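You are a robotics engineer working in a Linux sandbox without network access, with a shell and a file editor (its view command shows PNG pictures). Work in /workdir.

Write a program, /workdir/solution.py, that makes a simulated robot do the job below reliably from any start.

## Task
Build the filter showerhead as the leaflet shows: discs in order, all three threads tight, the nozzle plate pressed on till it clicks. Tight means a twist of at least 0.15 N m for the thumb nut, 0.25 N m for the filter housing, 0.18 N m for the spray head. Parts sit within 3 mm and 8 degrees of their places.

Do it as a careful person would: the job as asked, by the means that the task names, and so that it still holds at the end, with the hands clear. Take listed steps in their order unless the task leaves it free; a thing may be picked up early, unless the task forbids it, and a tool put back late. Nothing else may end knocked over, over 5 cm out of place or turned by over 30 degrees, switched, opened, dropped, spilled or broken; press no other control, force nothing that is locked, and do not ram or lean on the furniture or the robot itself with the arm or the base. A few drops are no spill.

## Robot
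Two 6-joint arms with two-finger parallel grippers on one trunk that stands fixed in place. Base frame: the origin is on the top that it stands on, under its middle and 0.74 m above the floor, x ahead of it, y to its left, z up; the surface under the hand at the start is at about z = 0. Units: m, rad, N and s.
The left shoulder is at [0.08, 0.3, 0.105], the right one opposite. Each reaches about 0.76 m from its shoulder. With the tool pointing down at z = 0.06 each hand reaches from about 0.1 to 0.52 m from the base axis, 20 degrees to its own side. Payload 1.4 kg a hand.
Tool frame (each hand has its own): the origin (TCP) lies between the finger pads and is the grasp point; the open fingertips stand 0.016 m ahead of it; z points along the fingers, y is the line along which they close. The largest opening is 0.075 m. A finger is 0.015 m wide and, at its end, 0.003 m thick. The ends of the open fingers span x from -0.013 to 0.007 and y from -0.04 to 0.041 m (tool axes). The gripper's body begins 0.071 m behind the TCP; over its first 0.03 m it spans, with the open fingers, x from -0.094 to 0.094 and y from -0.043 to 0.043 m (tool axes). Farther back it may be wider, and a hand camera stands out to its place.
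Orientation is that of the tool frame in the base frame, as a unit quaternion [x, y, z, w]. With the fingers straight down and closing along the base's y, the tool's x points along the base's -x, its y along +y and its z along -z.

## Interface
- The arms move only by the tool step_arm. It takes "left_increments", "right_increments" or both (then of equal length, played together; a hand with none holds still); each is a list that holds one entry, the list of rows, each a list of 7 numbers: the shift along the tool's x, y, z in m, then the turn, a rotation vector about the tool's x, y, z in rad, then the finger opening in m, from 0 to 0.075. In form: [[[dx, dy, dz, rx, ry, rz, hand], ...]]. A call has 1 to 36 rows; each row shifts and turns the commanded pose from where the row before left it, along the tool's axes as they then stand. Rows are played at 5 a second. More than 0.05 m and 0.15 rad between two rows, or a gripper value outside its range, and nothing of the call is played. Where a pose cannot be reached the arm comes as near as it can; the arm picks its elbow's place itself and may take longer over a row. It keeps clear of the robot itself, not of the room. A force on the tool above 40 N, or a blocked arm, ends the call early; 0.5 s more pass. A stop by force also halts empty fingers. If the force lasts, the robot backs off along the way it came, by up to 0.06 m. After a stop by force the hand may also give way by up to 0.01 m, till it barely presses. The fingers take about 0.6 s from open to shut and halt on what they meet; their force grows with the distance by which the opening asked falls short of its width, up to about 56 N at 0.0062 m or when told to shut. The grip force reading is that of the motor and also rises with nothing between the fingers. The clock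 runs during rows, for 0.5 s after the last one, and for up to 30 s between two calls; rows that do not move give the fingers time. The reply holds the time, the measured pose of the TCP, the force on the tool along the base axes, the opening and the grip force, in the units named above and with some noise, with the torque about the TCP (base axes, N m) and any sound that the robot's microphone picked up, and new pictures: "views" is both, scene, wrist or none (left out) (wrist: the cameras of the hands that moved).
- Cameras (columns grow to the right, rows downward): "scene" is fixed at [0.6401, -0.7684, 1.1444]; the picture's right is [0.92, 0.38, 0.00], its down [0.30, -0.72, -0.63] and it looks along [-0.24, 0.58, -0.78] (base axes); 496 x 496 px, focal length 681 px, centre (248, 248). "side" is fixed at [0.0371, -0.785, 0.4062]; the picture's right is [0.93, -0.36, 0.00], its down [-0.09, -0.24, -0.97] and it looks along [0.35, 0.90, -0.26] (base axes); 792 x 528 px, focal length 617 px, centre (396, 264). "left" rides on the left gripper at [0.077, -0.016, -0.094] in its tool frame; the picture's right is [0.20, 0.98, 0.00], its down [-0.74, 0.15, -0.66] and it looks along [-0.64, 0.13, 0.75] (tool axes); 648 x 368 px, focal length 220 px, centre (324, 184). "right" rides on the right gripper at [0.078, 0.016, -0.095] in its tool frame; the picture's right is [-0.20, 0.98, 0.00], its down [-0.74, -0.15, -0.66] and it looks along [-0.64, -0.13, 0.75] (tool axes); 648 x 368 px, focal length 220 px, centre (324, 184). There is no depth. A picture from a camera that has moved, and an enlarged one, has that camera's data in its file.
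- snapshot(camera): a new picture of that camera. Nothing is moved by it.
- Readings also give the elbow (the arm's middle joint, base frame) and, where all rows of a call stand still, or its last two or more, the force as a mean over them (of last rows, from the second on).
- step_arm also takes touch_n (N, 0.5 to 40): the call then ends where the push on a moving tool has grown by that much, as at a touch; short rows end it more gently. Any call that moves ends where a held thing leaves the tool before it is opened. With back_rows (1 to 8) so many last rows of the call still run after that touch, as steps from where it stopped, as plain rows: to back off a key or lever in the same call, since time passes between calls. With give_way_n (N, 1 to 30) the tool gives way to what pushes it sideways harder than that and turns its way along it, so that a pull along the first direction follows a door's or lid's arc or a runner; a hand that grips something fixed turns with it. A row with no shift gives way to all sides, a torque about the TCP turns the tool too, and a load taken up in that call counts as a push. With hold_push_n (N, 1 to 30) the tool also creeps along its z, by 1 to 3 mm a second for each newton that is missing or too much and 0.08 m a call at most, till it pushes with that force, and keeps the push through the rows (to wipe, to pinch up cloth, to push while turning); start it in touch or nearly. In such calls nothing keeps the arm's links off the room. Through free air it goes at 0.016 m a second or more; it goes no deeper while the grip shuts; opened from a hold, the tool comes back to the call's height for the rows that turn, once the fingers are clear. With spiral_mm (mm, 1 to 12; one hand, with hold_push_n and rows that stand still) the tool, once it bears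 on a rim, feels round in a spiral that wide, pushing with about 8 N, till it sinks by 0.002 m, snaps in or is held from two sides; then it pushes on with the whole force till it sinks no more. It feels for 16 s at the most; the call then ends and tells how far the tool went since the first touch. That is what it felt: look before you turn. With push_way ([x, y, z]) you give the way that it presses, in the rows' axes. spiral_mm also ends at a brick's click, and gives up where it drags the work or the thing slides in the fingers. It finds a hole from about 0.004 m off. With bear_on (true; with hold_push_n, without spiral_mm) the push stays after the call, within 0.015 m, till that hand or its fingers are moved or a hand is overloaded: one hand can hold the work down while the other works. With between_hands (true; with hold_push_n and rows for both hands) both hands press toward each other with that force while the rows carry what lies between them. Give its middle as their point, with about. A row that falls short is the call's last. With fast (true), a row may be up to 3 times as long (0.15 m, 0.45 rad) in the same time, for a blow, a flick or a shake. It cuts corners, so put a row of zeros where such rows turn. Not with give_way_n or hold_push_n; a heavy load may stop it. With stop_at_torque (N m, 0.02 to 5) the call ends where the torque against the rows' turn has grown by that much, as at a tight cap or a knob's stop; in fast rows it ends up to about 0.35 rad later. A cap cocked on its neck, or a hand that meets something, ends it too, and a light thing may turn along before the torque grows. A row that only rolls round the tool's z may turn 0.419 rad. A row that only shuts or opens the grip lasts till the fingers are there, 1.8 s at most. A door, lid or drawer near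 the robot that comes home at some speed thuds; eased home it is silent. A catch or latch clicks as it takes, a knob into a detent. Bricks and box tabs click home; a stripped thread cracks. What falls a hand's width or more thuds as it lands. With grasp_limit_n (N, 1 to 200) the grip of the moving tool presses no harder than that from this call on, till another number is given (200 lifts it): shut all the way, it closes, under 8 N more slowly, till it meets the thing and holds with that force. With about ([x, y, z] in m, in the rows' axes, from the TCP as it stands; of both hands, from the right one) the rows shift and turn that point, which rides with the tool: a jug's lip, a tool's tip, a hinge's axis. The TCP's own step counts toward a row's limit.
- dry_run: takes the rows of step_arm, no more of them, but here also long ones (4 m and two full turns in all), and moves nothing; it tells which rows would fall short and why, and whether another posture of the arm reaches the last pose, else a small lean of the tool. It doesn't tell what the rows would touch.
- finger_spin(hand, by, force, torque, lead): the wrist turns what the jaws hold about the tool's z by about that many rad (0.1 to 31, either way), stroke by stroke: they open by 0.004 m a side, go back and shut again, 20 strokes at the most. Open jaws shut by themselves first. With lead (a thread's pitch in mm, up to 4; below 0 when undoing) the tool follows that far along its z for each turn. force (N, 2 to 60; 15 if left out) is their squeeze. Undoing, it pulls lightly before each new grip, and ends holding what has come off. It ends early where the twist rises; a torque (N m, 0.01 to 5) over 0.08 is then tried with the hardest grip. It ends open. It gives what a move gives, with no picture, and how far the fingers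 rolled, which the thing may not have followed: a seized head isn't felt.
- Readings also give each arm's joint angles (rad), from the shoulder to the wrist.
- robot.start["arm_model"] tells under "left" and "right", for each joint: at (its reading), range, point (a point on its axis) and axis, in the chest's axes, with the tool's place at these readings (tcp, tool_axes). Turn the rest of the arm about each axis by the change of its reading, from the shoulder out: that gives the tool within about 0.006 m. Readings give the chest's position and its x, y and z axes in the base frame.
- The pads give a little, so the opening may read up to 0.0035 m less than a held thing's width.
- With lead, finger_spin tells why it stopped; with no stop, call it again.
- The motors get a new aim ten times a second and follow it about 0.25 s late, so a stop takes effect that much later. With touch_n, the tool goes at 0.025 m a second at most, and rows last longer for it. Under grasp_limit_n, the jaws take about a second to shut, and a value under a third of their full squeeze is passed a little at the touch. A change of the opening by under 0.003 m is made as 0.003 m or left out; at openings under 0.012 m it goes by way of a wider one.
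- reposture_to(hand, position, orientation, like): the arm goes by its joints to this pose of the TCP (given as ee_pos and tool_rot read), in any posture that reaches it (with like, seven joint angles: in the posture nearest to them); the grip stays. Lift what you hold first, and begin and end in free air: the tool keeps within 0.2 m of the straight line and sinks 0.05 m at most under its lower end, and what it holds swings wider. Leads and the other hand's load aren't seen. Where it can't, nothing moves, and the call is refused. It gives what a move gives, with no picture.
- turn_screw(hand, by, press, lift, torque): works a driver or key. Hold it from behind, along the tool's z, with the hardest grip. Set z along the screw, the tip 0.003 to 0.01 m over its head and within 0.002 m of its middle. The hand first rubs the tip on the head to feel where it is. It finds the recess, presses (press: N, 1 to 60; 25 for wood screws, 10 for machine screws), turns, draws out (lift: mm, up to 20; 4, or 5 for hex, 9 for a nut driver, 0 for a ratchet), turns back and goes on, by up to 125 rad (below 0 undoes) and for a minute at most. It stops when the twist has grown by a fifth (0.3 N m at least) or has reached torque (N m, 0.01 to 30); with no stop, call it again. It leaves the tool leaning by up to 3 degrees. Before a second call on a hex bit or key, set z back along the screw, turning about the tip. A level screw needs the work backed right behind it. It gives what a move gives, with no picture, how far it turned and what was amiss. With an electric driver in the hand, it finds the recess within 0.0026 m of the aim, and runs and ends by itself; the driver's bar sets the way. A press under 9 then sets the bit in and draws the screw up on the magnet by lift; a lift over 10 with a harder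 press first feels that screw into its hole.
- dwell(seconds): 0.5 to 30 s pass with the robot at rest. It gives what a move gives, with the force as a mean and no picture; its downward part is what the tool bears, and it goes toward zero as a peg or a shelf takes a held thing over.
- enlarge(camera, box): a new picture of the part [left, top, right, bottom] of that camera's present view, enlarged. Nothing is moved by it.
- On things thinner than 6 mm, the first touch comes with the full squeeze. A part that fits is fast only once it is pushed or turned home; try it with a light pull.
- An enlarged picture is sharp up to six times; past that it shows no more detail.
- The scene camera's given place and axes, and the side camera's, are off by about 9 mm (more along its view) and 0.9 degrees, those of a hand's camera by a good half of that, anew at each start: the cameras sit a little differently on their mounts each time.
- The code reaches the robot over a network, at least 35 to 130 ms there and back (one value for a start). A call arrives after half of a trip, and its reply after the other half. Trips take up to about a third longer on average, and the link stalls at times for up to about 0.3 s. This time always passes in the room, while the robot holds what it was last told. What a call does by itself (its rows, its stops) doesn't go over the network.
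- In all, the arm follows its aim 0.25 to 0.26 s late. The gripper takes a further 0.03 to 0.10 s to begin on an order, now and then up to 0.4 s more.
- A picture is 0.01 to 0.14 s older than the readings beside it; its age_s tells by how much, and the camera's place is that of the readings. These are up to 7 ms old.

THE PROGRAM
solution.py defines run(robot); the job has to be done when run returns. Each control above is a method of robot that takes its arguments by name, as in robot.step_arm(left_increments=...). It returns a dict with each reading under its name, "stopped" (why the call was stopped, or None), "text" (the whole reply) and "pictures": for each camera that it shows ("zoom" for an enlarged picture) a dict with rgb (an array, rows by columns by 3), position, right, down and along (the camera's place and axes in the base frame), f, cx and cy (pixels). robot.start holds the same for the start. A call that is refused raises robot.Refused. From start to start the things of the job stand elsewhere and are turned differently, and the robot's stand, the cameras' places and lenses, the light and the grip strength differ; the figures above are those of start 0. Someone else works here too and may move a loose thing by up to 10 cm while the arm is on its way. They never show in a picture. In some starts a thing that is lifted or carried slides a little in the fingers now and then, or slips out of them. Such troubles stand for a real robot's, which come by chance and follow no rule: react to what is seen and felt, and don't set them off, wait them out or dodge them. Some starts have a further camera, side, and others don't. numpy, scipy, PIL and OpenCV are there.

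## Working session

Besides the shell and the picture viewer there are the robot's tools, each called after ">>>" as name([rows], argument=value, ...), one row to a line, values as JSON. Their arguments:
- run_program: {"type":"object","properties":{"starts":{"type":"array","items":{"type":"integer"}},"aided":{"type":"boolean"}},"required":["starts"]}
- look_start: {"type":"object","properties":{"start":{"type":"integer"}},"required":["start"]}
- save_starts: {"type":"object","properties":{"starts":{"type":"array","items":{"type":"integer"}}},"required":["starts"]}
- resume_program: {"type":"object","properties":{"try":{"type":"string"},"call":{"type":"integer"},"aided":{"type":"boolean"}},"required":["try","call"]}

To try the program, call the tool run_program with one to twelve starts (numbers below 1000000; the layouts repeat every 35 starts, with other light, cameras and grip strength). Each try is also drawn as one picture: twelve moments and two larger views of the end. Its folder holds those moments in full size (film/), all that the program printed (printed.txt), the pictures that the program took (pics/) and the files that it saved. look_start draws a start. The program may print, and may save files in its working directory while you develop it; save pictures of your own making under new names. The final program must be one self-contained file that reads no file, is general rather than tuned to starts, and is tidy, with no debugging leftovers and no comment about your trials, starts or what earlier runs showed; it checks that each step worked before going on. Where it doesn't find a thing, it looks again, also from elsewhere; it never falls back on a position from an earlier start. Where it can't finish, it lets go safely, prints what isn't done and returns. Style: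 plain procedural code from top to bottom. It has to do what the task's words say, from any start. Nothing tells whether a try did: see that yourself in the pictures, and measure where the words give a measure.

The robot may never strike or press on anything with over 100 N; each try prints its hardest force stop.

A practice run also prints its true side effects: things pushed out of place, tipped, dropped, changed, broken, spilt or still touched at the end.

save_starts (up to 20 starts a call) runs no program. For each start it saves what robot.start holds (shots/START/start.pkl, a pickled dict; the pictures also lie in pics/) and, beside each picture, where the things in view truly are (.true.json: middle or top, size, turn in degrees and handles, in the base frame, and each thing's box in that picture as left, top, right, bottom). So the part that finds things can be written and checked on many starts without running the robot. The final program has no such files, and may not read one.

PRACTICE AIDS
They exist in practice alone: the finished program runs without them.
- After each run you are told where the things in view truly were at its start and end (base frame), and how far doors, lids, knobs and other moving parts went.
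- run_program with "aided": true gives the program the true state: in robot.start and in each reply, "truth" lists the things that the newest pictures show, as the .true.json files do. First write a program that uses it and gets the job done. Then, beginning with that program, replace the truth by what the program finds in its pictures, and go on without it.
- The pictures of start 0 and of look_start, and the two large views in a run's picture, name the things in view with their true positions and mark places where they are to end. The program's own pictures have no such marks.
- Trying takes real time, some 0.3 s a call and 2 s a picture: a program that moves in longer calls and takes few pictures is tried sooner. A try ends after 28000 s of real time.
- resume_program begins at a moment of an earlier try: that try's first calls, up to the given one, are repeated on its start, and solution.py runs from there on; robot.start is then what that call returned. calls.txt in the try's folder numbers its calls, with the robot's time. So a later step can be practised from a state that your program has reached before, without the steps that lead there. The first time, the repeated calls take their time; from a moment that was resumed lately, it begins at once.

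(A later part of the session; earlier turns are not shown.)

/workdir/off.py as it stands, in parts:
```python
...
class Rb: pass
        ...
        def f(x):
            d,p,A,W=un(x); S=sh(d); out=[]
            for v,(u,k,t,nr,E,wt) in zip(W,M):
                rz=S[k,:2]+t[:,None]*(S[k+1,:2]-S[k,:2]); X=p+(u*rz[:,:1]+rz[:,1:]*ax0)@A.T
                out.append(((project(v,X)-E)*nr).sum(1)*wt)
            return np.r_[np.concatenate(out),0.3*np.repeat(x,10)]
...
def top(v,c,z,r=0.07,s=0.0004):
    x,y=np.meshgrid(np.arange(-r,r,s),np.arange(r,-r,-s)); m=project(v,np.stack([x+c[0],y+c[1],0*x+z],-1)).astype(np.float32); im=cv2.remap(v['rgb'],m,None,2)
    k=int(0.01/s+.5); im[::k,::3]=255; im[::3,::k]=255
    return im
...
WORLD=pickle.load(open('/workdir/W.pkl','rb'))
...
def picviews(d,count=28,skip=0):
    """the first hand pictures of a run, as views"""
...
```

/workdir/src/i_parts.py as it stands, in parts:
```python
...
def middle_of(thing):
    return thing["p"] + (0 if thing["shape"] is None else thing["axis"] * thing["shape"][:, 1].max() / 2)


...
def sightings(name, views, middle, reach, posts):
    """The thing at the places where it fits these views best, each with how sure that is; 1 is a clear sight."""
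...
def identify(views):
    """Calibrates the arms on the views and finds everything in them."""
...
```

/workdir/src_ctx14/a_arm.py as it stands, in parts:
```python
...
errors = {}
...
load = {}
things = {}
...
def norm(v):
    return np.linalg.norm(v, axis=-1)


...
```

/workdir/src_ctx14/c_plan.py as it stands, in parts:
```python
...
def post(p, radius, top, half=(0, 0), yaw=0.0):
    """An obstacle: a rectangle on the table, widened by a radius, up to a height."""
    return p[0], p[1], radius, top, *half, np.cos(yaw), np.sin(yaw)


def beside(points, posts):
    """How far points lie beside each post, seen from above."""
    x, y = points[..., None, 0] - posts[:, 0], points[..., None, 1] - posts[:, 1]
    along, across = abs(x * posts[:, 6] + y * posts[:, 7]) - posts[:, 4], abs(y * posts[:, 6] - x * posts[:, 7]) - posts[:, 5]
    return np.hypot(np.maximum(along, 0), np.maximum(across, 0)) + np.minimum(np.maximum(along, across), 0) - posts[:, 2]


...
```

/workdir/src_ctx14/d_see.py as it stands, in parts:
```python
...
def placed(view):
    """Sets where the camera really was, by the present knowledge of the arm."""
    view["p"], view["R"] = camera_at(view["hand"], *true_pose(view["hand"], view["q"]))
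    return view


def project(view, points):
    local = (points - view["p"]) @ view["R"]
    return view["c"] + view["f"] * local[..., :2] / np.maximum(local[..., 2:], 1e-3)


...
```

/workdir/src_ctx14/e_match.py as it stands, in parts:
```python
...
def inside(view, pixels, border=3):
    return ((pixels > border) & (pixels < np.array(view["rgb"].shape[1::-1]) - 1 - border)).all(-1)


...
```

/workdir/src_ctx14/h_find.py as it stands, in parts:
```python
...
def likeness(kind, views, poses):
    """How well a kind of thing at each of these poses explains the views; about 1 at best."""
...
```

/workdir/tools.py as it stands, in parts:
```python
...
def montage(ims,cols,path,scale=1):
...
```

```bash
cd /workdir && cat > t_t.py <<'E'
from off import *
import off
d=sys.argv[1]
V=picviews(d,20); W=V[:16]
T=WORLD[int(d.split('start')[1])%35]
orig=off.sightings
def sightings2(name,views,middle,reach,posts):
    F=orig(name,views,middle,reach,posts)
    print(name,[(np.round(middle_of(f)[:2]*1000).astype(int).tolist(),round(f['sure'],2)) for f in sorted(F,key=lambda f:-f['sure'])[:6]],flush=True)
    return F
off.sightings=sightings2
identify(W)
for t in T: print(t['name'],np.round(np.array(t['centre'])*1000))
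pickle.dump((dict(errors),dict(things)),open('id_tmp.pkl','wb'))
E
timeout 550 python t_t.py 083_start1017; head -30 runs/083_start1017/log.txt
```

```text
leaflet [([659, 112], np.float32(1.01)), ([652, 222], np.float32(0.98)), ([652, 221], np.float32(0.98))]
board [([344, -249], np.float32(0.62)), ([344, -251], np.float32(0.42)), ([368, -220], np.float32(0.31))]
stand [([412, -53], np.float64(0.64)), ([412, -53], np.float64(0.64)), ([419, -57], np.float64(0.59)), ([419, -57], np.float64(0.59)), ([293, -134], np.float64(0.57)), ([293, -134], np.float64(0.57))]
copper disc [([173, 220], np.float64(1.08)), ([200, 224], np.float64(0.43)), ([190, 198], np.float64(0.37))]
clay disc [([224, 82], np.float64(1.02)), ([233, 109], np.float64(0.39)), ([347, 267], np.float64(0.19))]
zeolite disc [([450, 292], np.float64(1.1)), ([423, 288], np.float64(0.41)), ([461, 318], np.float64(0.39))]
carbon disc [([398, 52], np.float64(1.03)), ([-14, -315], np.float64(0.57)), ([19, 483], np.float64(0.32))]
thumb nut [([446, 126], np.float64(0.98)), ([334, 275], np.float64(0.19)), ([324, 212], np.float64(0.16))]
first mesh [([308, 45], np.float64(1.04)), ([307, 44], np.float64(0.76)), ([522, -150], np.float64(0.58)), ([-69, -12], np.float64(0.49)), ([292, 68], np.float64(0.36)), ([285, -318], np.float64(0.33))]
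second mesh [([340, -509], np.float64(0.65)), ([522, -150], np.float64(0.58)), ([-69, -12], np.float64(0.49)), ([-65, -23], np.float64(0.4)), ([285, -318], np.float64(0.33)), ([-16, -190], np.float64(0.26))]
calcium disc [([520, -151], np.float64(0.66)), ([-72, -14], np.float64(0.44)), ([-64, -24], np.float64(0.38)), ([70, -433], np.float64(0.34)), ([285, -318], np.float64(0.31)), ([-15, -191], np.float64(0.25))]
spray head [([294, -131], np.float64(0.72)), ([294, -128], np.float64(0.67)), ([324, -464], np.float64(0.52)), ([-58, -324], np.float64(0.46)), ([568, 573], np.float64(0.4)), ([57, -467], np.float64(0.3))]
nozzle plate [([345, -470], np.float64(0.51)), ([-89, -335], np.float64(0.51)), ([599, 322], np.float64(0.49)), ([348, -126], np.float64(0.41)), ([112, -311], np.float64(0.35)), ([272, -292], np.float64(0.34))]
flow limiter [([463, -187], np.float64(0.89)), ([142, -174], np.float64(0.19)), ([317, 243], np.float64(0.18))]
housing [([545, -392], np.float64(0.87)), ([560, -406], np.float64(0.86)), ([149, 248], np.float64(0.75)), ([488, 290], np.float64(0.73)), ([492, 284], np.float64(0.66)), ([530, -381], np.float64(0.65))]
seal [([342, -225], np.float64(1.03)), ([394, -222], np.float64(0.32)), ([289, -219], np.float64(0.32))]
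washer [([341, -291], np.float64(1.03)), ([349, -227], np.float64(0.58)), ([391, -254], np.float64(0.3))]
housing seal [ 340. -215.   20.]
mesh screen [306.  50.   4.]
copper filter disc [174. 219.   7.]
calcium filter disc [ 514. -141.    7.]
carbon filter disc [393.  57.   7.]
clay filter disc [225.  84.   7.]
zeolite filter disc [443. 291.   7.]
mesh screen [505. -15.   4.]
flow limiter [ 457. -177.   10.]
rubber washer [ 340. -280.   20.]
thumb nut [440. 129.   7.]
filter housing [ 554. -393.   29.]
spray head [ 293. -123.   31.]
nozzle plate [ 334. -477.    7.]
leaflet [672. 128. 133.]
firm [np.float64(2.6), np.float64(3.2)]
firm [np.float64(2.6), np.float64(3.6)]
stand left [0.82 0.8  0.77]
stand right [0.76 0.81 0.77]
leaf:101 boar:68 stan:65 copp:106 clay:103 zeol:110 carb:102 thum:98 firs:63 seco:104 calc:45 spra:67 nozz:91 flow:86 hous:89 seal:100 wash:98 wall:0
== checkpoint survey call 66 t 158.0 cpu 95 MB 510 wall 24146
seal right 0.35 shift (inf,)
  take [48. 18.] [ 340. -222.   17.] [-0.01  0.01  1.  ]
  look 69 seal 0.68 [-0.7  1.   0. ] [-0.01 -0.    1.  ]
  look 72 seal 0.73 [ 0.5 -1.3  0.3] [-0. -0.  1.]
  at [0.3 0.1 1.7]
  grip n85 F [-0.5 -0.7  2.2] w 0.0048 g 12.7
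  tower 91 right 0.46 [ 1.3 -0.2 82.7] [-2.6  6. ] [-0.3  0.1  0.4]
  tower 92 left 0.54 [ 0.7 -0.4 82.7] [-2.5  5.8] [-0.3 -0.4 -0. ]
  off [ 0.6 -0.2  0.7] [-2.6  6. ]
  sunk [-0.3  0.4 81.9] n93 F [ 0.1 -0.3  1.4] w 0.0049 g 13.3
  ring 101 r 12 0.93 high 7.6 [-0.4  0.1] [-3.  5.]
  combed 67.5 far 24.3 top 72.1 shift 0 [ 0.8 -0.1]
  pushed 9 [66.9, 64.8, 64.0] n133 F [-1.4 -1.2 11.5] w 0.0518 g 1.0
  ring 136 r 12 0.94 high 7.2 [-0.3  0.7] [-2.  5.]
  ring 143 r 12 0.93 high 7.3 [-0.3  0.7] [-2.  5.]
  combed 73.5 far 23.7 top 71.8 shift 0.001 [1.1 0.5]
  pushed 9 [72.1, 66.0, 65.0] n159 F [-0.9 -0.4  8.6] w 0.0518 g 0.0
  ring 163 r 12 0.94 high 3.6 [-0.5  0.7] [3. 0.]
  ring 168 r 95 0.94 high 3.8 [-0.2 -0.3] [3. 1.]
  combed 69.2 far 25.0 top 68.5 shift 0 [ 0.9 -0.3]
  pushed 9 [68.3, 64.9, 64.1] n191 F [-0.1 -0.5 10.6] w 0.0518 g 0.1
  ring 194 r 96 0.94 high 2.0 [-0.1 -0.3] [ 0. -1.]
  ring 201 r -12 0.94 high 1.8 [-0.2  1. ] [ 0. -2.]
  combed 67.9 far 25.8 top 66.6 shift 0 [0.6 0.2]
```

```bash
cd /workdir && cat src/k_fit.py src/l_run.py
```

```text
# ---------------------------------------------------------------- putting a part on the tower

def watch_tower(hand, height, heading):
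    """Sets a hand's camera to see the tower across a heading; tells whether it got there."""
    swing = (heading - bearing(hand, tower_at(0))) % np.pi - np.pi / 2
    return look_at(hand, tower_at(height), 0.7, 0.25, swing, 0, [post(tower_at(0), 0.085, 0.4)])


def tower_view(hand, thing):
    """A close-up of a part at the tower, with the camera placed by the tower itself; None if that is not made out."""
    view, tower = close_up(hand, thing["p"] - 0.005 * UP, 0.045), dict(things["stand"], play=(0.003, 0.0005, 0.01))
    if refine([tower], [view], (6, 3, 1.5, 0.7))[0] < 0.2:
        return None
    if thing["name"] in RINGS:
        view = filtered(view, RINGS[thing["name"]][0])
    back, height = rot(np.cross(tower["axis"], UP)), thing["p"][2]
    state["askew", hand] = tower["p"] + height * tower["axis"] - tower_at(height)
    return dict(view, p=tower_at(0) + back @ (view["p"] - tower["p"]), R=back @ view["R"], tower=things["stand"])


def seen_on_tower(guesses, hands, reach, least=0.25):
    """A part at the tower as the hands' cameras show it; None if they show it near none of the guesses."""
    weights, places = [], []
    for hand in hands:
        view = tower_view(hand, guesses[0])
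        part, sure = best_fit([dict(guess, play=(reach / 2000, reach / 2000, 0.1)) for guess in guesses], [view], reach) if view else (None, 0)
        if view: trace("tower", view, [things["stand"], part], f"{hand} {sure:.2f} {np.round((part['p'] - tower_at(0)) * 1000, 1)} {np.round(np.degrees(part['axis'])[:2], 1)} {np.round(state['askew', hand] * 1000, 1)}", [things["stand"], guesses[0]])  # dev
        if sure > least:
            side = unit(np.cross(UP, part["p"] - view["p"]))
            weights.append(sure ** 2 * (np.outer(side, side) + 0.03 * np.eye(3)))
            places.append(weights[-1] @ np.array([part["p"], part["axis"]]).T)
            guesses, reach, least = [part] + guesses, min(reach, 5), max(least, 0.5 * sure)
    if not weights:
        return None
    p, axis = np.linalg.solve(sum(weights), sum(places)).T
    return dict(guesses[0], p=p, axis=unit(axis))


def swivelled(hand, angle):
    """The held part as it would be had it turned between the fingertips."""
    thing, (p, axes) = in_hand(hand), pose(hand)
    tips, turned = p + axes @ CORNER, rot(angle * axes[:, 1])
    return dict(thing, p=tips + turned @ (thing["p"] - tips), axis=turned @ thing["axis"])


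def axis_for(part):
    """The axis with which a part is put on: upright, but a ring may keep a slight lean."""
    return part["axis"] if part["name"] in RINGS and norm(part["axis"][:2]) < 0.25 else UP


def align(hand, hands, goal):
    """Measures how the part sits in the fingers and brings it upright to the goal over the tower."""
    for reach in (10, 4, 4, 4):
        if not holding(hand, held["name"]):
            raise Trouble(f"the {held['name']} is no longer in the fingers")
        part = seen_on_tower([swivelled(hand, angle) for angle in (0, 0.2, -0.2, 0.4, -0.4)], hands, reach)
        if part is None:
            raise Trouble(f"the {held['name']} is not seen in the fingers")
        say("  off", np.round((part["p"] - goal) * 1000, 1), np.round(np.degrees(part["axis"][:2]), 1))  # dev
        keep_in_hand(hand, part)
        axis = axis_for(part)
        settle(hand, *carry_pose(hand, goal, axis=axis), 0.0007, 4)
        if norm((part["p"] - goal)[:2]) < 0.002 and norm(part["axis"] - axis) < 0.05:
            return


def lower(hand, name):
    """Lets the held part down to where it lands, feeling to and fro while it is held up; tells whether it got there.

    A ring only goes as far as the fingertips stay clear of the tower."""
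    entry, lands, axis = PARTS[name]["entry"], PARTS[name]["lands"], axis_for(in_hand(hand))
    p, axes = carry_pose(hand, tower_at(max(entry - 0.006, lands - 0.002)), axis=axis)
    if name in RINGS:
        sink(hand, p + max(entry + 0.001 - (p + axes @ CORNER)[2], 0) * UP, axes, 0.015)
        say("  sunk", np.round((in_hand(hand)["p"] - tower_at(0)) * 1000, 1), status(hand))  # dev
        return True
    for offset in [np.zeros(3), *hoop(1.3, 0, 6)[[0, 3, 1, 4, 2, 5]]]:
        sink(hand, p + offset, axes, 0.015)
        say("  sunk", np.round((in_hand(hand)["p"] - tower_at(0)) * 1000, 1), status(hand))  # dev
        if in_hand(hand)["p"][2] < max(entry - 0.003, lands + 0.001):
            if lands < entry - 0.007:
                sink(hand, *carry_pose(hand, tower_at(lands - 0.002) + offset / 2), 0.008)
                say("  landed", np.round((in_hand(hand)["p"] - tower_at(0)) * 1000, 1), status(hand))  # dev
            return in_hand(hand)["p"][2] < lands + 0.003 + 0.3 * max(entry - lands, 0)
    return False


def rise(hand, height):
    p, axes = pose(hand)
    glide(hand, p + height * UP, axes, 0.008)


def put_on(name):
    """Fetches a part and lets it go on the tower; the hand that holds the seal by its wall leans away from the rod."""
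    hand, tilt = fetch(name)
    heading, over = best_at_tower(hand, name, tilt)[1], max(PARTS[name]["entry"] + 0.008, PARTS[name]["lands"] + 0.002)
    p, axes = carry_pose(hand, tower_at(0), tool_axes(heading, tilt), turn(2, heading) @ turn(0, -0.1 * (name == "seal")) @ UP)
    travel(hand, joints_for(hand, p + clear_height(name) * UP, axes))
    hands = [hand, OTHER[hand]] if watch_tower(OTHER[hand], over, heading) else [hand]
    glide(hand, p + (over + 0.002) * UP, axes, 0.006)
    settle(hand, p + over * UP, axes, 0.001, 3)
    for _ in range(3):
        align(hand, hands, tower_at(over))
        if lower(hand, name):
            break
        rise(hand, over - in_hand(hand)["p"][2])
    else:
        raise Trouble(f"the {name} does not go on")
    let_go(hand)
    note(dict(things[name], p=tower_at(PARTS[name]["lands"]), axis=UP))
    rise(hand, clear_height(name) - PARTS[name]["lands"])
    return hands


# ---------------------------------------------------------------- driving a part home

def tips_height(hand):
    p, axes = pose(hand)
    return (p + axes @ CORNER)[2]


def tips_over(name, tilt, gap, wish=None):
    """Brings the handiest pair of fingertips over the tower, along a wished heading; gives the hand, heading and pose for height 0."""
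    axes = tool_axes(HEADINGS, tilt)
    p = tower_at(0) - axes @ CORNER
    costs = {hand: heading_costs(hand, name, p, axes, gap) + (0 if wish is None else 4 * np.sin(HEADINGS - wish) ** 2) for hand in SIDE}
    hand = min(SIDE, key=lambda hand: costs[hand].min())
    k = costs[hand].argmin()
    if np.isinf(costs[hand][k]):
        raise Trouble(f"neither hand can press on the {name}")
    travel(OTHER[hand], REST)
    fingers(hand, gap)
    travel(hand, joints_for(hand, p[k] + (clear_height(name) + 0.01) * UP, axes[k]))
    return hand, HEADINGS[k], p[k], axes[k]


def bear_down(hand, goal, force):
    """Pushes down toward a posture ever harder, up to a force or a snap, and eases off; tells whether a snap was heard."""
    heard, push = False, 0
    while push < force and not heard:
        if not follow(hand, [goal] * 3, 1, push + np.array([1, 2, 3])):
            return "heard:" in state["reply"]["text"]
        heard, push = "heard:" in state["reply"]["text"], push + 3
        state["zs"] = state.get("zs", [])[:push // 3 - 1] + [round(float(tips_height(hand)) * 1000, 1)]  # dev
    say("  pushed", push, state["zs"], status(hand))  # dev
    follow(hand, [joints(hand)] * (push // 3 + 1), 1, np.arange(push, -1, -3))
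    return heard


def ring_by_colour(view, name):
    """The pose of a ring's middle at the tower that covers most of its colour in a view, and the share of it that shows that colour.

    Patches of that colour that are too wide for the ring belong to the backdrop and count neither way."""
    inner, (outer, height), seat, top = KINDS[name][1][0, 0], size_of(name), PARTS[name]["seat"], tower_at(PARTS[name]["entry"])
    far, fine = norm(top - view["p"]), np.sqrt(outer) / 140
    cell = int(view["f"] * fine / far) + 1
    grid = pixel_grid(view, cell)
    paint = cv2.blur(painted(view, RINGS[name][0]), (cell, cell))[grid[..., 1], grid[..., 0]] / 200
    brush = cv2.getStructuringElement(cv2.MORPH_ELLIPSE, (int(outer * view["f"] / far / cell) | 1,) * 2)
    backdrop = cv2.morphologyEx((paint[..., 0] >= 0.3 * paint[..., 1]).astype(np.uint8), cv2.MORPH_OPEN, brush)
    like, seen = (paint * (1 - backdrop[..., None])).reshape(-1, 2).T
    ways, depth, eye = rays(view, grid).reshape(-1, 3), np.full(like.shape, far), view["p"] - tower_at(0)
    for step in outer / 2 ** np.arange(6):
        depth += step * (1 - 2 * hidden(things["stand"]["shape"], eye + depth[:, None] * ways, eye))
    body = np.vstack([hoop(1000 * r, 500 * z, int(7 * outer / fine)) for r in np.linspace(inner + fine / 2, outer - fine / 2, 4)
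                      for z in np.linspace(fine - height, height - fine, int(height / fine) + 1)])

    def covered(poses):
        points = poses[:, None, :3] + body @ np.swapaxes(tipped(poses), 1, 2)
        cells = np.clip(project(view, points) // cell, 0, np.array(grid.shape[1::-1]) - 1).astype(int) @ [1, grid.shape[1]]
        cover = np.zeros((len(poses), len(like) + 1))
        np.put_along_axis(cover, np.where(norm(points - view["p"]) < depth[cells], cells, -1), 1, 1)
        buried = (points[..., 2] < top[2]) & (norm((points - top)[..., :2]) < np.where(points[..., 2] < seat, outer, inner - 0.001))
        return cover[:, :-1], buried.mean(1)

    def score(poses):
        parts = map(covered, np.array_split(poses, len(poses) // 100))
        return np.concatenate([cover @ (like - 0.35 * seen) * fine ** 2 / (4 * outer * height) - buried for cover, buried in parts])

    starts = [[*(tower_at(z + height / 2) + 0.7 * outer * norm(lean) * lean), *np.cross(UP, lean)]
              for tilt in range(0, 1000, 130) for lean in hoop(tilt, 0, 1 + tilt // 30) for z in np.linspace(seat, top[2], 6)]
    best = improve(score, np.array(starts), [0.07 * outer, 0.07 * outer, 0.0015, 0.1, 0.1, 0], 300)[0]
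    cover = covered(best[None])[0][0]
    return best, cover @ like / (cover @ seen + 5)


def ring_on_tower(hand, name):
    """A ring as a hand's camera shows it on the tower, and how far its highest side is over its seat; None if it is not there."""
    view = tower_view(hand, dict(things[name], p=tower_at(PARTS[name]["entry"])))
    middle, sure = ring_by_colour(view, name) if view else (None, 0)
    if view and sure < 0.55: trace("ring", view, [things["stand"]], f"{sure:.2f}")  # dev
    if sure < 0.55:
        return None
    axis, (outer, height) = tipped(middle)[:, 2], size_of(name)
    ring = dict(things[name], p=middle[:3] - axis * height / 2, axis=axis, play=(0.001, 0.001, 0.03))
    refine([ring], [view], (1.5, 1, 0.7))
    trace("ring", view, [things["stand"], ring], f"{hand[0]} {np.degrees(heading_of(hand)):.0f} {sure:.2f} high {(ring['p'][2] + outer * norm(ring['axis'][:2]) - PARTS[name]['seat']) * 1000:.1f} {np.round((ring['p'] - tower_at(0))[:2] * 1000, 1)} {np.round(np.degrees(ring['axis'])[:2])}")  # dev
    return dict(ring, high=ring["p"][2] + outer * norm(ring["axis"][:2]) - PARTS[name]["seat"])


def hover(hand, name, p, axes):
    """Holds the fingertips over a ring on the tower, and gives the ring as it is seen from there."""
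    settle(hand, p + (PARTS[name]["entry"] + 0.008 + size_of(name)[0] / 2) * UP, axes, 0.0007, 3)
    return ring_on_tower(hand, name)


def high_edge(ring, axes):
    """The way along the closing line to a ring's high side, and how far out that way and how high its inner top edge lies there."""
    out = axes[:, 1] * (1 if ring["axis"] @ axes[:, 1] < 0 else -1)
    edge = ring["p"] + size_of(ring["name"])[1] * ring["axis"] + ring["shape"][0, 0] * unit(out - (out @ ring["axis"]) * ring["axis"])
    return out, (edge - tower_at(0)) @ out, edge[2]


def hook(hand, ring, p, axes):
    """Reaches into a ring that hangs on the tower's top with one fingertip, and draws its high side out over the edge."""
    name, (out, far, high) = ring["name"], high_edge(ring, axes)
    level, half = PARTS[name]["entry"] + 0.001, RINGS[name][1] / 2
    start = max(far - 0.004 - (high - level) / 2, 0.0065 if name == "seal" else -0.01)
    settle(hand, p + (start - half) * out + (high + 0.009) * UP, axes, 0.0007, 3)
    sink(hand, p + (start - half) * out + level * UP, axes, 0.02)
    for far in np.pad(steps(start, ring["shape"][0, 0] - 0.0025, 0.002), (0, 3), "edge"):
        send(hand, rows_to(hand, aim[hand][0] + np.clip(far - half - (pose(hand)[0] - p) @ out, 0, 0.002) * out, aim[hand][1]))
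    say("  hooked", round(start * 1000, 1), round(((pose(hand)[0] - p) @ out + half) * 1000, 1), round(tips_height(hand) * 1000, 1), status(hand))  # dev
    glide(hand, pose(hand)[0] - 0.003 * out, axes)


def push_home(hand, ring, p, axes, force, shift):
    """Pushes a ring down with a fingertip on each side; where its high side leans in over the tower's top, they shift to meet it."""
    name, (out, far, high) = ring["name"], high_edge(ring, axes)
    entry, top = PARTS[name]["entry"], PARTS[name]["seat"] + size_of(name)[1]
    p = p - (shift + np.clip(1.5 * (ring["shape"][0, 0] - far), 0, 0.0025) * (high > entry)) * out
    settle(hand, p + (max(high, entry) + 0.003) * UP, axes, 0.0004, 3)
    sink(hand, p + (top - 0.001) * UP, axes, 0.03)
    say("  combed", round(tips_height(hand) * 1000, 1), "far", round(far * 1000, 1), "top", round(high * 1000, 1), "shift", shift, np.round((pose(hand)[0] - p) @ np.c_[turn(2, heading_of(hand))[:, 0], out] * 1000, 1))  # dev
    bear_down(hand, joints_for(hand, p + top * UP, axes), force)


def comb(name):
    """Works a ring down, each time at its highest side; tells whether it is then seen in its seat."""
    (_, gap, force), depth = RINGS[name], PARTS[name]["entry"] - PARTS[name]["seat"]
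    wish, idle, unseen, home = None, 0, 0, False
    for count in range(14):
        hand, heading, p, axes = tips_over(name, np.radians(50), gap, wish)
        ring = hover(hand, name, p, axes)
        if ring and (count or norm(ring["axis"][:2]) < 1.1 * abs(ring["axis"] @ axes[:, 1]) + 0.03):
            middle, ahead, before = p + (state["askew", hand] @ axes[:, 1]) * axes[:, 1], turn(2, heading)[:, 0], ring["high"]
            if before > depth + 0.0015 + 0.003 * (idle % 2) or high_edge(ring, axes)[1] < ring["shape"][0, 0] - 0.0042:
                hook(hand, ring, middle, axes)
            else:
                middle = middle - (0.001 + np.clip(0.06 * ring["axis"] @ ahead, -0.003, 0.003)) * ahead
                push_home(hand, ring, middle, axes, force + 3 * (idle > 1), (0, 0.001, -0.001)[idle % 3])
            ring = hover(hand, name, p, axes)
            idle = (idle + 1) * (ring is not None and ring["high"] > before - 0.001)
        rise(hand, clear_height(name) - tips_height(hand))
        unseen, wish = (unseen + 1) * (ring is None), heading + 1.2
        if ring and norm(ring["axis"][:2]) > 0.03:
            wish = np.arctan2(ring["axis"][1], ring["axis"][0]) + np.pi / 2
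        home = ring is not None and ring["high"] < min(0.001 + 0.0005 * count, 0.003)
        if home or unseen > 2:
            break
    return home


def press(name):
    """Presses on the middle of the plate with the shut fingertips; tells whether it clicked."""
    hand, _, p, axes = tips_over(name, np.radians(40), 0.0)
    top = PARTS[name]["lands"] + size_of(name)[1]
    sink(hand, p + (top - 0.002) * UP, axes)
    clicked = bear_down(hand, joints(hand), 36)
    rise(hand, 0.03)
    return clicked


def twist(hand):
    """The clockwise twist that a hand puts on the tower."""
    return reading(hand, "moment")[2] + np.cross(pose(hand)[0] - tower_at(0), reading(hand, "ft_force"))[2]


def heading_of(hand):
    return np.arctan2(*pose(hand)[1][1::-1, 2])


def widest_stroke(name):
    """The hand and tilt that turn a part farthest at one go, the heading at which to come down, and the stroke's first and last."""
    strokes = []
    for hand in SIDE:
        for rank, tilt in enumerate(PARTS[name]["tilts"]):
            cost, heading = best_at_tower(hand, name, tilt)
            turns = np.radians(np.arange(-120, 121, 5))
            p, axes = hold_pose(name, tower_at(PARTS[name]["seat"]), UP, heading + turns, tilt)
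            free = awkwardness(hand, p[:, None], axes[:, None], around_tower(name), gap_for(name)) < 3
            ends = np.r_[turns[~free | (slack(joints_for(hand, p, axes)) < 0.08)], turns[[0, -1]]]
            first, last = ends[ends >= 0].min() - 0.09, ends[ends <= 0].max() + 0.09
            strokes.append((cost + 0.1 * rank + last - first, hand, tilt, heading, heading + first, heading + last))
    if np.isinf(min(strokes)[0]):
        raise Trouble(f"neither hand can turn the {name}")
    return min(strokes)[1:]


def swing_round(hand, name, height, tilt, headings, **options):
    """Turns a hand about the tower through these headings; tells whether nothing stopped it."""
    return follow(hand, joints_for(hand, *hold_pose(name, tower_at(height), UP, np.array(headings), tilt)), **options)


def tighten(hand, name, height, tilt, last, tight):
    """Turns a snug part on by small steps, at most to the last heading; tells whether it took this twist."""
    twists = [0, 0]
    for heading in steps(heading_of(hand), last, 0.015)[:30]:
        swing_round(hand, name, height, tilt, [heading], rest=2)
        twists.append(twist(hand))
        if np.mean(twists[-3:]) >= tight or (len(twists) > 13 and max(twists[-4:]) < 0.6 * tight):
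            break
    say("  twists", np.round(twists[2:], 2))  # dev
    return np.mean(twists[-3:]) >= tight


def screw(name):
    """Runs a part down its thread stroke by stroke, pushing for the first turn, and tightens it; tells whether the twist was reached."""
    hand, tilt, middle, first, last = widest_stroke(name)
    say("  screw", hand, np.degrees([tilt, middle, first, last]).round())  # dev
    (asked, snug, gap, force), lands, heading, stops = THREADS[name], PARTS[name]["lands"], middle, 0
    height = np.clip(things[name]["p"][2], PARTS[name]["seat"], lands)
    travel(OTHER[hand], REST)
    fingers(hand, gap)
    travel(hand, joints_for(hand, *hold_pose(name, tower_at(clear_height(name)), UP, heading, tilt)))
    glide(hand, *hold_pose(name, tower_at(height + 0.002), UP, heading, tilt), 0.008)
    for _ in range(int(60 / (first - last))):
        start, push = middle if stops % 2 else first, 1.5 * (height > lands - 1.2 * PITCH)
        swing_round(hand, name, height + 0.001, tilt, steps(heading, start, 0.13))
        settle(hand, *hold_pose(name, tower_at(height), UP, start, tilt), 0.001, 3)
        gripped = grip(hand, name, force)
        free = not gripped or swing_round(hand, name, height, tilt, steps(start, last, 0.08), push=push, stop_at_torque=snug)
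        done = not free and tighten(hand, name, height, tilt, last, asked + max(0.15 - 0.01 * stops, 0.11))
        heading, stops = heading_of(hand), 0 if free else stops + 1
        say("  stroke", np.degrees(heading).round(), round(twist(hand), 2), round(height * 1000, 1), round((tips_height(hand) - PARTS[name]["tips"]) * 1000, 1), width(hand))  # dev
        height = max(PARTS[name]["seat"], height - PITCH * (start - heading) / (2 * np.pi))
        follow(hand, [joints(hand)] * 2)
        fingers(hand, gap if gripped else WIDE)
        if done or not gripped:
            break
    swing_round(hand, name, height + 0.002, tilt, steps(heading, middle, 0.13))
    rise(hand, clear_height(name) - height)
    return done


# ---------------------------------------------------------------- the job

def on_tower(name):
    """Guesses for a part on the tower, from its seat upward; its foot is left out, as the part below shows the same rim."""
    low, high = PARTS[name]["seat"], PARTS[name]["lands" if name in THREADS else "entry"]
    heights = np.linspace(low, high, int((high - low) / 0.008) + 2)
    return [{**things[name], "p": tower_at(height), "axis": UP, "from": 0.002} for height in heights[:5]]


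def look_on_tower(name):
    """The part as a look at the tower from the side shows it, or None."""
    for hand in SIDE:
        travel(hand, REST)
    for hand in sorted(SIDE, key=lambda hand: norm(tower_at(0) - foot(hand))):
        if watch_tower(hand, PARTS[name]["seat"], bearing(hand, tower_at(0)) + np.pi / 2):
            part = ring_on_tower(hand, name) if name in RINGS else seen_on_tower(on_tower(name), [hand], 6, 0.43)
            travel(hand, REST)
            if part is not None and part["p"][2] > PARTS[name]["seat"] - 0.003:
                return part
    return None


def seated(name, part):
    return part is not None and norm(part["p"] - tower_at(PARTS[name]["seat"])) < 0.003 and norm(part["axis"][:2]) < 0.12


def drive_home(name, hands):
    """Pushes, screws or presses a part into its seat, as it needs; tells whether it sits there."""
    if name in RINGS:
        return comb(name)
    if name in THREADS or name == "nozzle plate":
        return (screw if name in THREADS else press)(name) and seated(name, look_on_tower(name))
    return seated(name, seen_on_tower(on_tower(name), hands[-1:], 6, 0.43)) or seated(name, look_on_tower(name))


def empty_hands():
    """Lays down what a hand still holds, and takes both hands away."""
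    for hand in SIDE:
        if len(load[hand]) and ("gone" in held or not holding(hand, held["name"])):
            let_go(hand)
        elif len(load[hand]):
            off = in_hand(hand)["p"] - tower_at(clear_height(held["name"]))
            if norm(off[:2]) < 0.03 and off[2] < 0:
                rise(hand, -off[2])
            put_aside(hand)
    for hand in sorted(SIDE, key=lambda hand: norm(pose(hand)[0] - tower_at(0.15))):
        travel(hand, REST)


def recover(name):
    """Frees the hands after a mishap and finds out where a part is; tells whether it is on the tower."""
    truth(name)  # dev
    for hand in SIDE:
        if len(load[hand]):
            note(dict(things[name], p=in_hand(hand)["p"] * [1, 1, 0]))
    empty_hands()
    part = norm((things[name]["p"] - tower_at(0))[:2]) < 0.05 and look_on_tower(name)
    if part:
        note(part)
    else:
        find_again(name, things[name]["p"])
    return bool(part)


def fit(name):
    """Puts a part on the tower and drives it home; after a mishap, it goes on from wherever the part then is."""
    for count in range(7):
        try:
            if drive_home(name, [] if count and recover(name) else put_on(name)):
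                return
            print(f"The {name} does not sit in its place yet.")
        except Missing:
            raise
        except Trouble as trouble:
            print(f"A mishap: {trouble}.")
            say("TROUBLE", trouble)  # dev
    raise Trouble(f"the {name} could not be fitted")


def add_to_tower(name):
    seat = PARTS[name]["seat"]
    shape = KINDS[name][1] + [0, seat, 0]
    note(dict(things[name], p=tower_at(seat), axis=UP))
    things["stand"]["shape"] = np.vstack([things["stand"]["shape"], [0, shape[0, 1], 0], shape, [0, shape[-1, 1], 0]])
    built.append(name)


def assemble():
    for name in PARTS:
        if name not in built:
            fit(name)
            add_to_tower(name)
            done_with(name)  # dev


def run(robot):
    begin(robot)
    try:
        survey()
        done_with("survey")  # dev
        assemble()
    except (Trouble, robot.Refused) as trouble:
        print(f"Stopped: {trouble}. Not done: {', '.join(name for name in PARTS if name not in built)}.")
        checkpoint("stopped")  # dev
    try:
        empty_hands()
    except (Trouble, robot.Refused) as trouble:
        print(f"The hands are not clear: {trouble}.")
```

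```bash
cd /workdir && cat > t_u.py <<'E'
from off import *
import off
d=sys.argv[1]
V=picviews(d,20); W=V[:16]
s,ref,*r=pickle.load(open(f'runs/{d}/ck_survey.pkl','rb'))
e,th=pickle.load(open('id_tmp.pkl','rb')); things.update(th)
pts=[(0.514,-0.141,0.013),(0.505,-0.015,0.008),(0.334,-0.477,0.012)]
for tag,er in (('ident',e),('final',ref)):
    errors.update(er)
    for v in V: placed(v); [v.pop(k,None) for k in ('open',)]
    for p in pts:
        print(tag,p,'beside',{k:round(float(beside(np.array([p[:2]]),np.array(t['posts'])).min()),3) for k,t in th.items() if k in('leaflet','stand')})
        for nm,VV in (('wide',W),('all',V)):
          for name in ('first mesh','calcium disc','nozzle plate'):
            F=sightings(name,VV,np.array(p),0.03,np.array([post(np.array([5,5,0]),0.01,0.01)]))
            f=max(F,key=lambda f:f['sure']); print('   ',nm,name,np.round(middle_of(f)*1000),round(f['sure'],2),[round(float(likeness(k,VV,np.r_[f['p'],0,0,0][None])[0]),2) for k in ('pale','pale rim','plate','plate rim')])
ims=[]
for p in pts:
    vs=sorted([v for v in V if inside(v,project(v,np.array([p])),10).all()],key=lambda v:norm(v['p']-p))[:6]
    row=[top(v,p,p[2],0.06,0.0005) for v in vs]
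    ims+=row+[np.zeros_like(row[0])]*(6-len(row))
montage(ims,6,'m.png',1)
E
timeout 570 python t_u.py 083_start1017
```

```text
ident (0.514, -0.141, 0.013) beside {'leaflet': 0.095, 'stand': 0.073}
    wide first mesh [ 521. -151.    5.] 0.65 [0.25, 0.18, 0.3, 0.42]
    wide calcium disc [ 520. -151.    9.] 0.8 [0.25, 0.19, 0.31, 0.42]
    wide nozzle plate [ 518. -146.    7.] 0.69 [0.05, 0.12, 0.28, 0.39]
    all first mesh [ 522. -151.    5.] 0.56 [0.21, 0.14, 0.27, 0.41]
    all calcium disc [ 520. -151.    9.] 0.69 [0.2, 0.15, 0.29, 0.42]
    all nozzle plate [ 526. -154.    5.] 0.6 [0.16, 0.12, 0.33, 0.38]
ident (0.505, -0.015, 0.008) beside {'leaflet': 0.09, 'stand': 0.05}
    wide first mesh [512. -22.   6.] 0.74 [0.22, 0.22, 0.13, 0.18]
    wide calcium disc [511. -22.   5.] 0.64 [0.15, 0.17, 0.11, 0.23]
    wide nozzle plate [510. -14.   7.] 0.52 [0.07, 0.11, 0.11, 0.27]
    all first mesh [512. -22.   6.] 0.68 [0.21, 0.19, 0.12, 0.15]
    all calcium disc [511. -22.   5.] 0.61 [0.12, 0.14, 0.1, 0.21]
    all nozzle plate [511. -15.   6.] 0.49 [0.07, 0.11, 0.1, 0.27]
ident (0.334, -0.477, 0.012) beside {'leaflet': 0.456, 'stand': 0.36}
    wide first mesh [ 352. -498.    4.] 0.65 [0.07, 0.32, 0.45, 0.25]
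    wide calcium disc [ 352. -497.    6.] 0.63 [0.08, 0.32, 0.45, 0.26]
    wide nozzle plate [ 334. -492.    7.] 0.95 [-0.08, 0.03, 0.76, 0.39]
    all first mesh [ 352. -498.    4.] 0.61 [0.01, 0.28, 0.4, 0.23]
    all calcium disc [ 351. -498.    7.] 0.61 [0.03, 0.28, 0.41, 0.25]
    all nozzle plate [ 334. -492.    6.] 0.86 [-0.06, 0.06, 0.66, 0.34]
final (0.514, -0.141, 0.013) beside {'leaflet': 0.095, 'stand': 0.073}
    wide first mesh [ 515. -149.    5.] 0.69 [0.37, 0.29, 0.28, 0.44]
    wide calcium disc [ 514. -149.    7.] 0.83 [0.3, 0.25, 0.29, 0.44]
    wide nozzle plate [ 512. -144.    6.] 0.71 [0.05, 0.14, 0.31, 0.42]
    all first mesh [ 515. -150.    5.] 0.67 [0.32, 0.25, 0.26, 0.44]
    all calcium disc [ 514. -149.    7.] 0.85 [0.26, 0.22, 0.27, 0.43]
    all nozzle plate [ 515. -148.    4.] 0.67 [0.13, 0.14, 0.28, 0.39]
final (0.505, -0.015, 0.008) beside {'leaflet': 0.09, 'stand': 0.05}
    wide first mesh [506. -22.   4.] 0.69 [0.24, 0.22, 0.14, 0.17]
    wide calcium disc [505. -21.   4.] 0.55 [0.19, 0.21, 0.11, 0.21]
    wide nozzle plate [502. -15.   5.] 0.52 [0.03, 0.11, 0.1, 0.24]
    all first mesh [506. -23.   4.] 0.69 [0.23, 0.2, 0.12, 0.14]
    all calcium disc [505. -22.   4.] 0.58 [0.15, 0.17, 0.09, 0.2]
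    all nozzle plate [502. -15.   5.] 0.49 [0.02, 0.11, 0.09, 0.24]
final (0.334, -0.477, 0.012) beside {'leaflet': 0.456, 'stand': 0.36}
    wide first mesh [ 337. -489.    4.] 0.67 [0.25, 0.21, 0.6, 0.38]
    wide calcium disc [ 336. -490.    6.] 0.63 [0.25, 0.19, 0.61, 0.39]
    wide nozzle plate [ 331. -484.    7.] 1.05 [0.02, 0.07, 0.77, 0.47]
    all first mesh [ 339. -499.    3.] 0.65 [0.13, 0.32, 0.44, 0.21]
    all calcium disc [ 338. -492.    6.] 0.61 [0.22, 0.24, 0.56, 0.35]
    all nozzle plate [ 332. -484.    7.] 1.0 [-0.0, 0.08, 0.72, 0.45]
```

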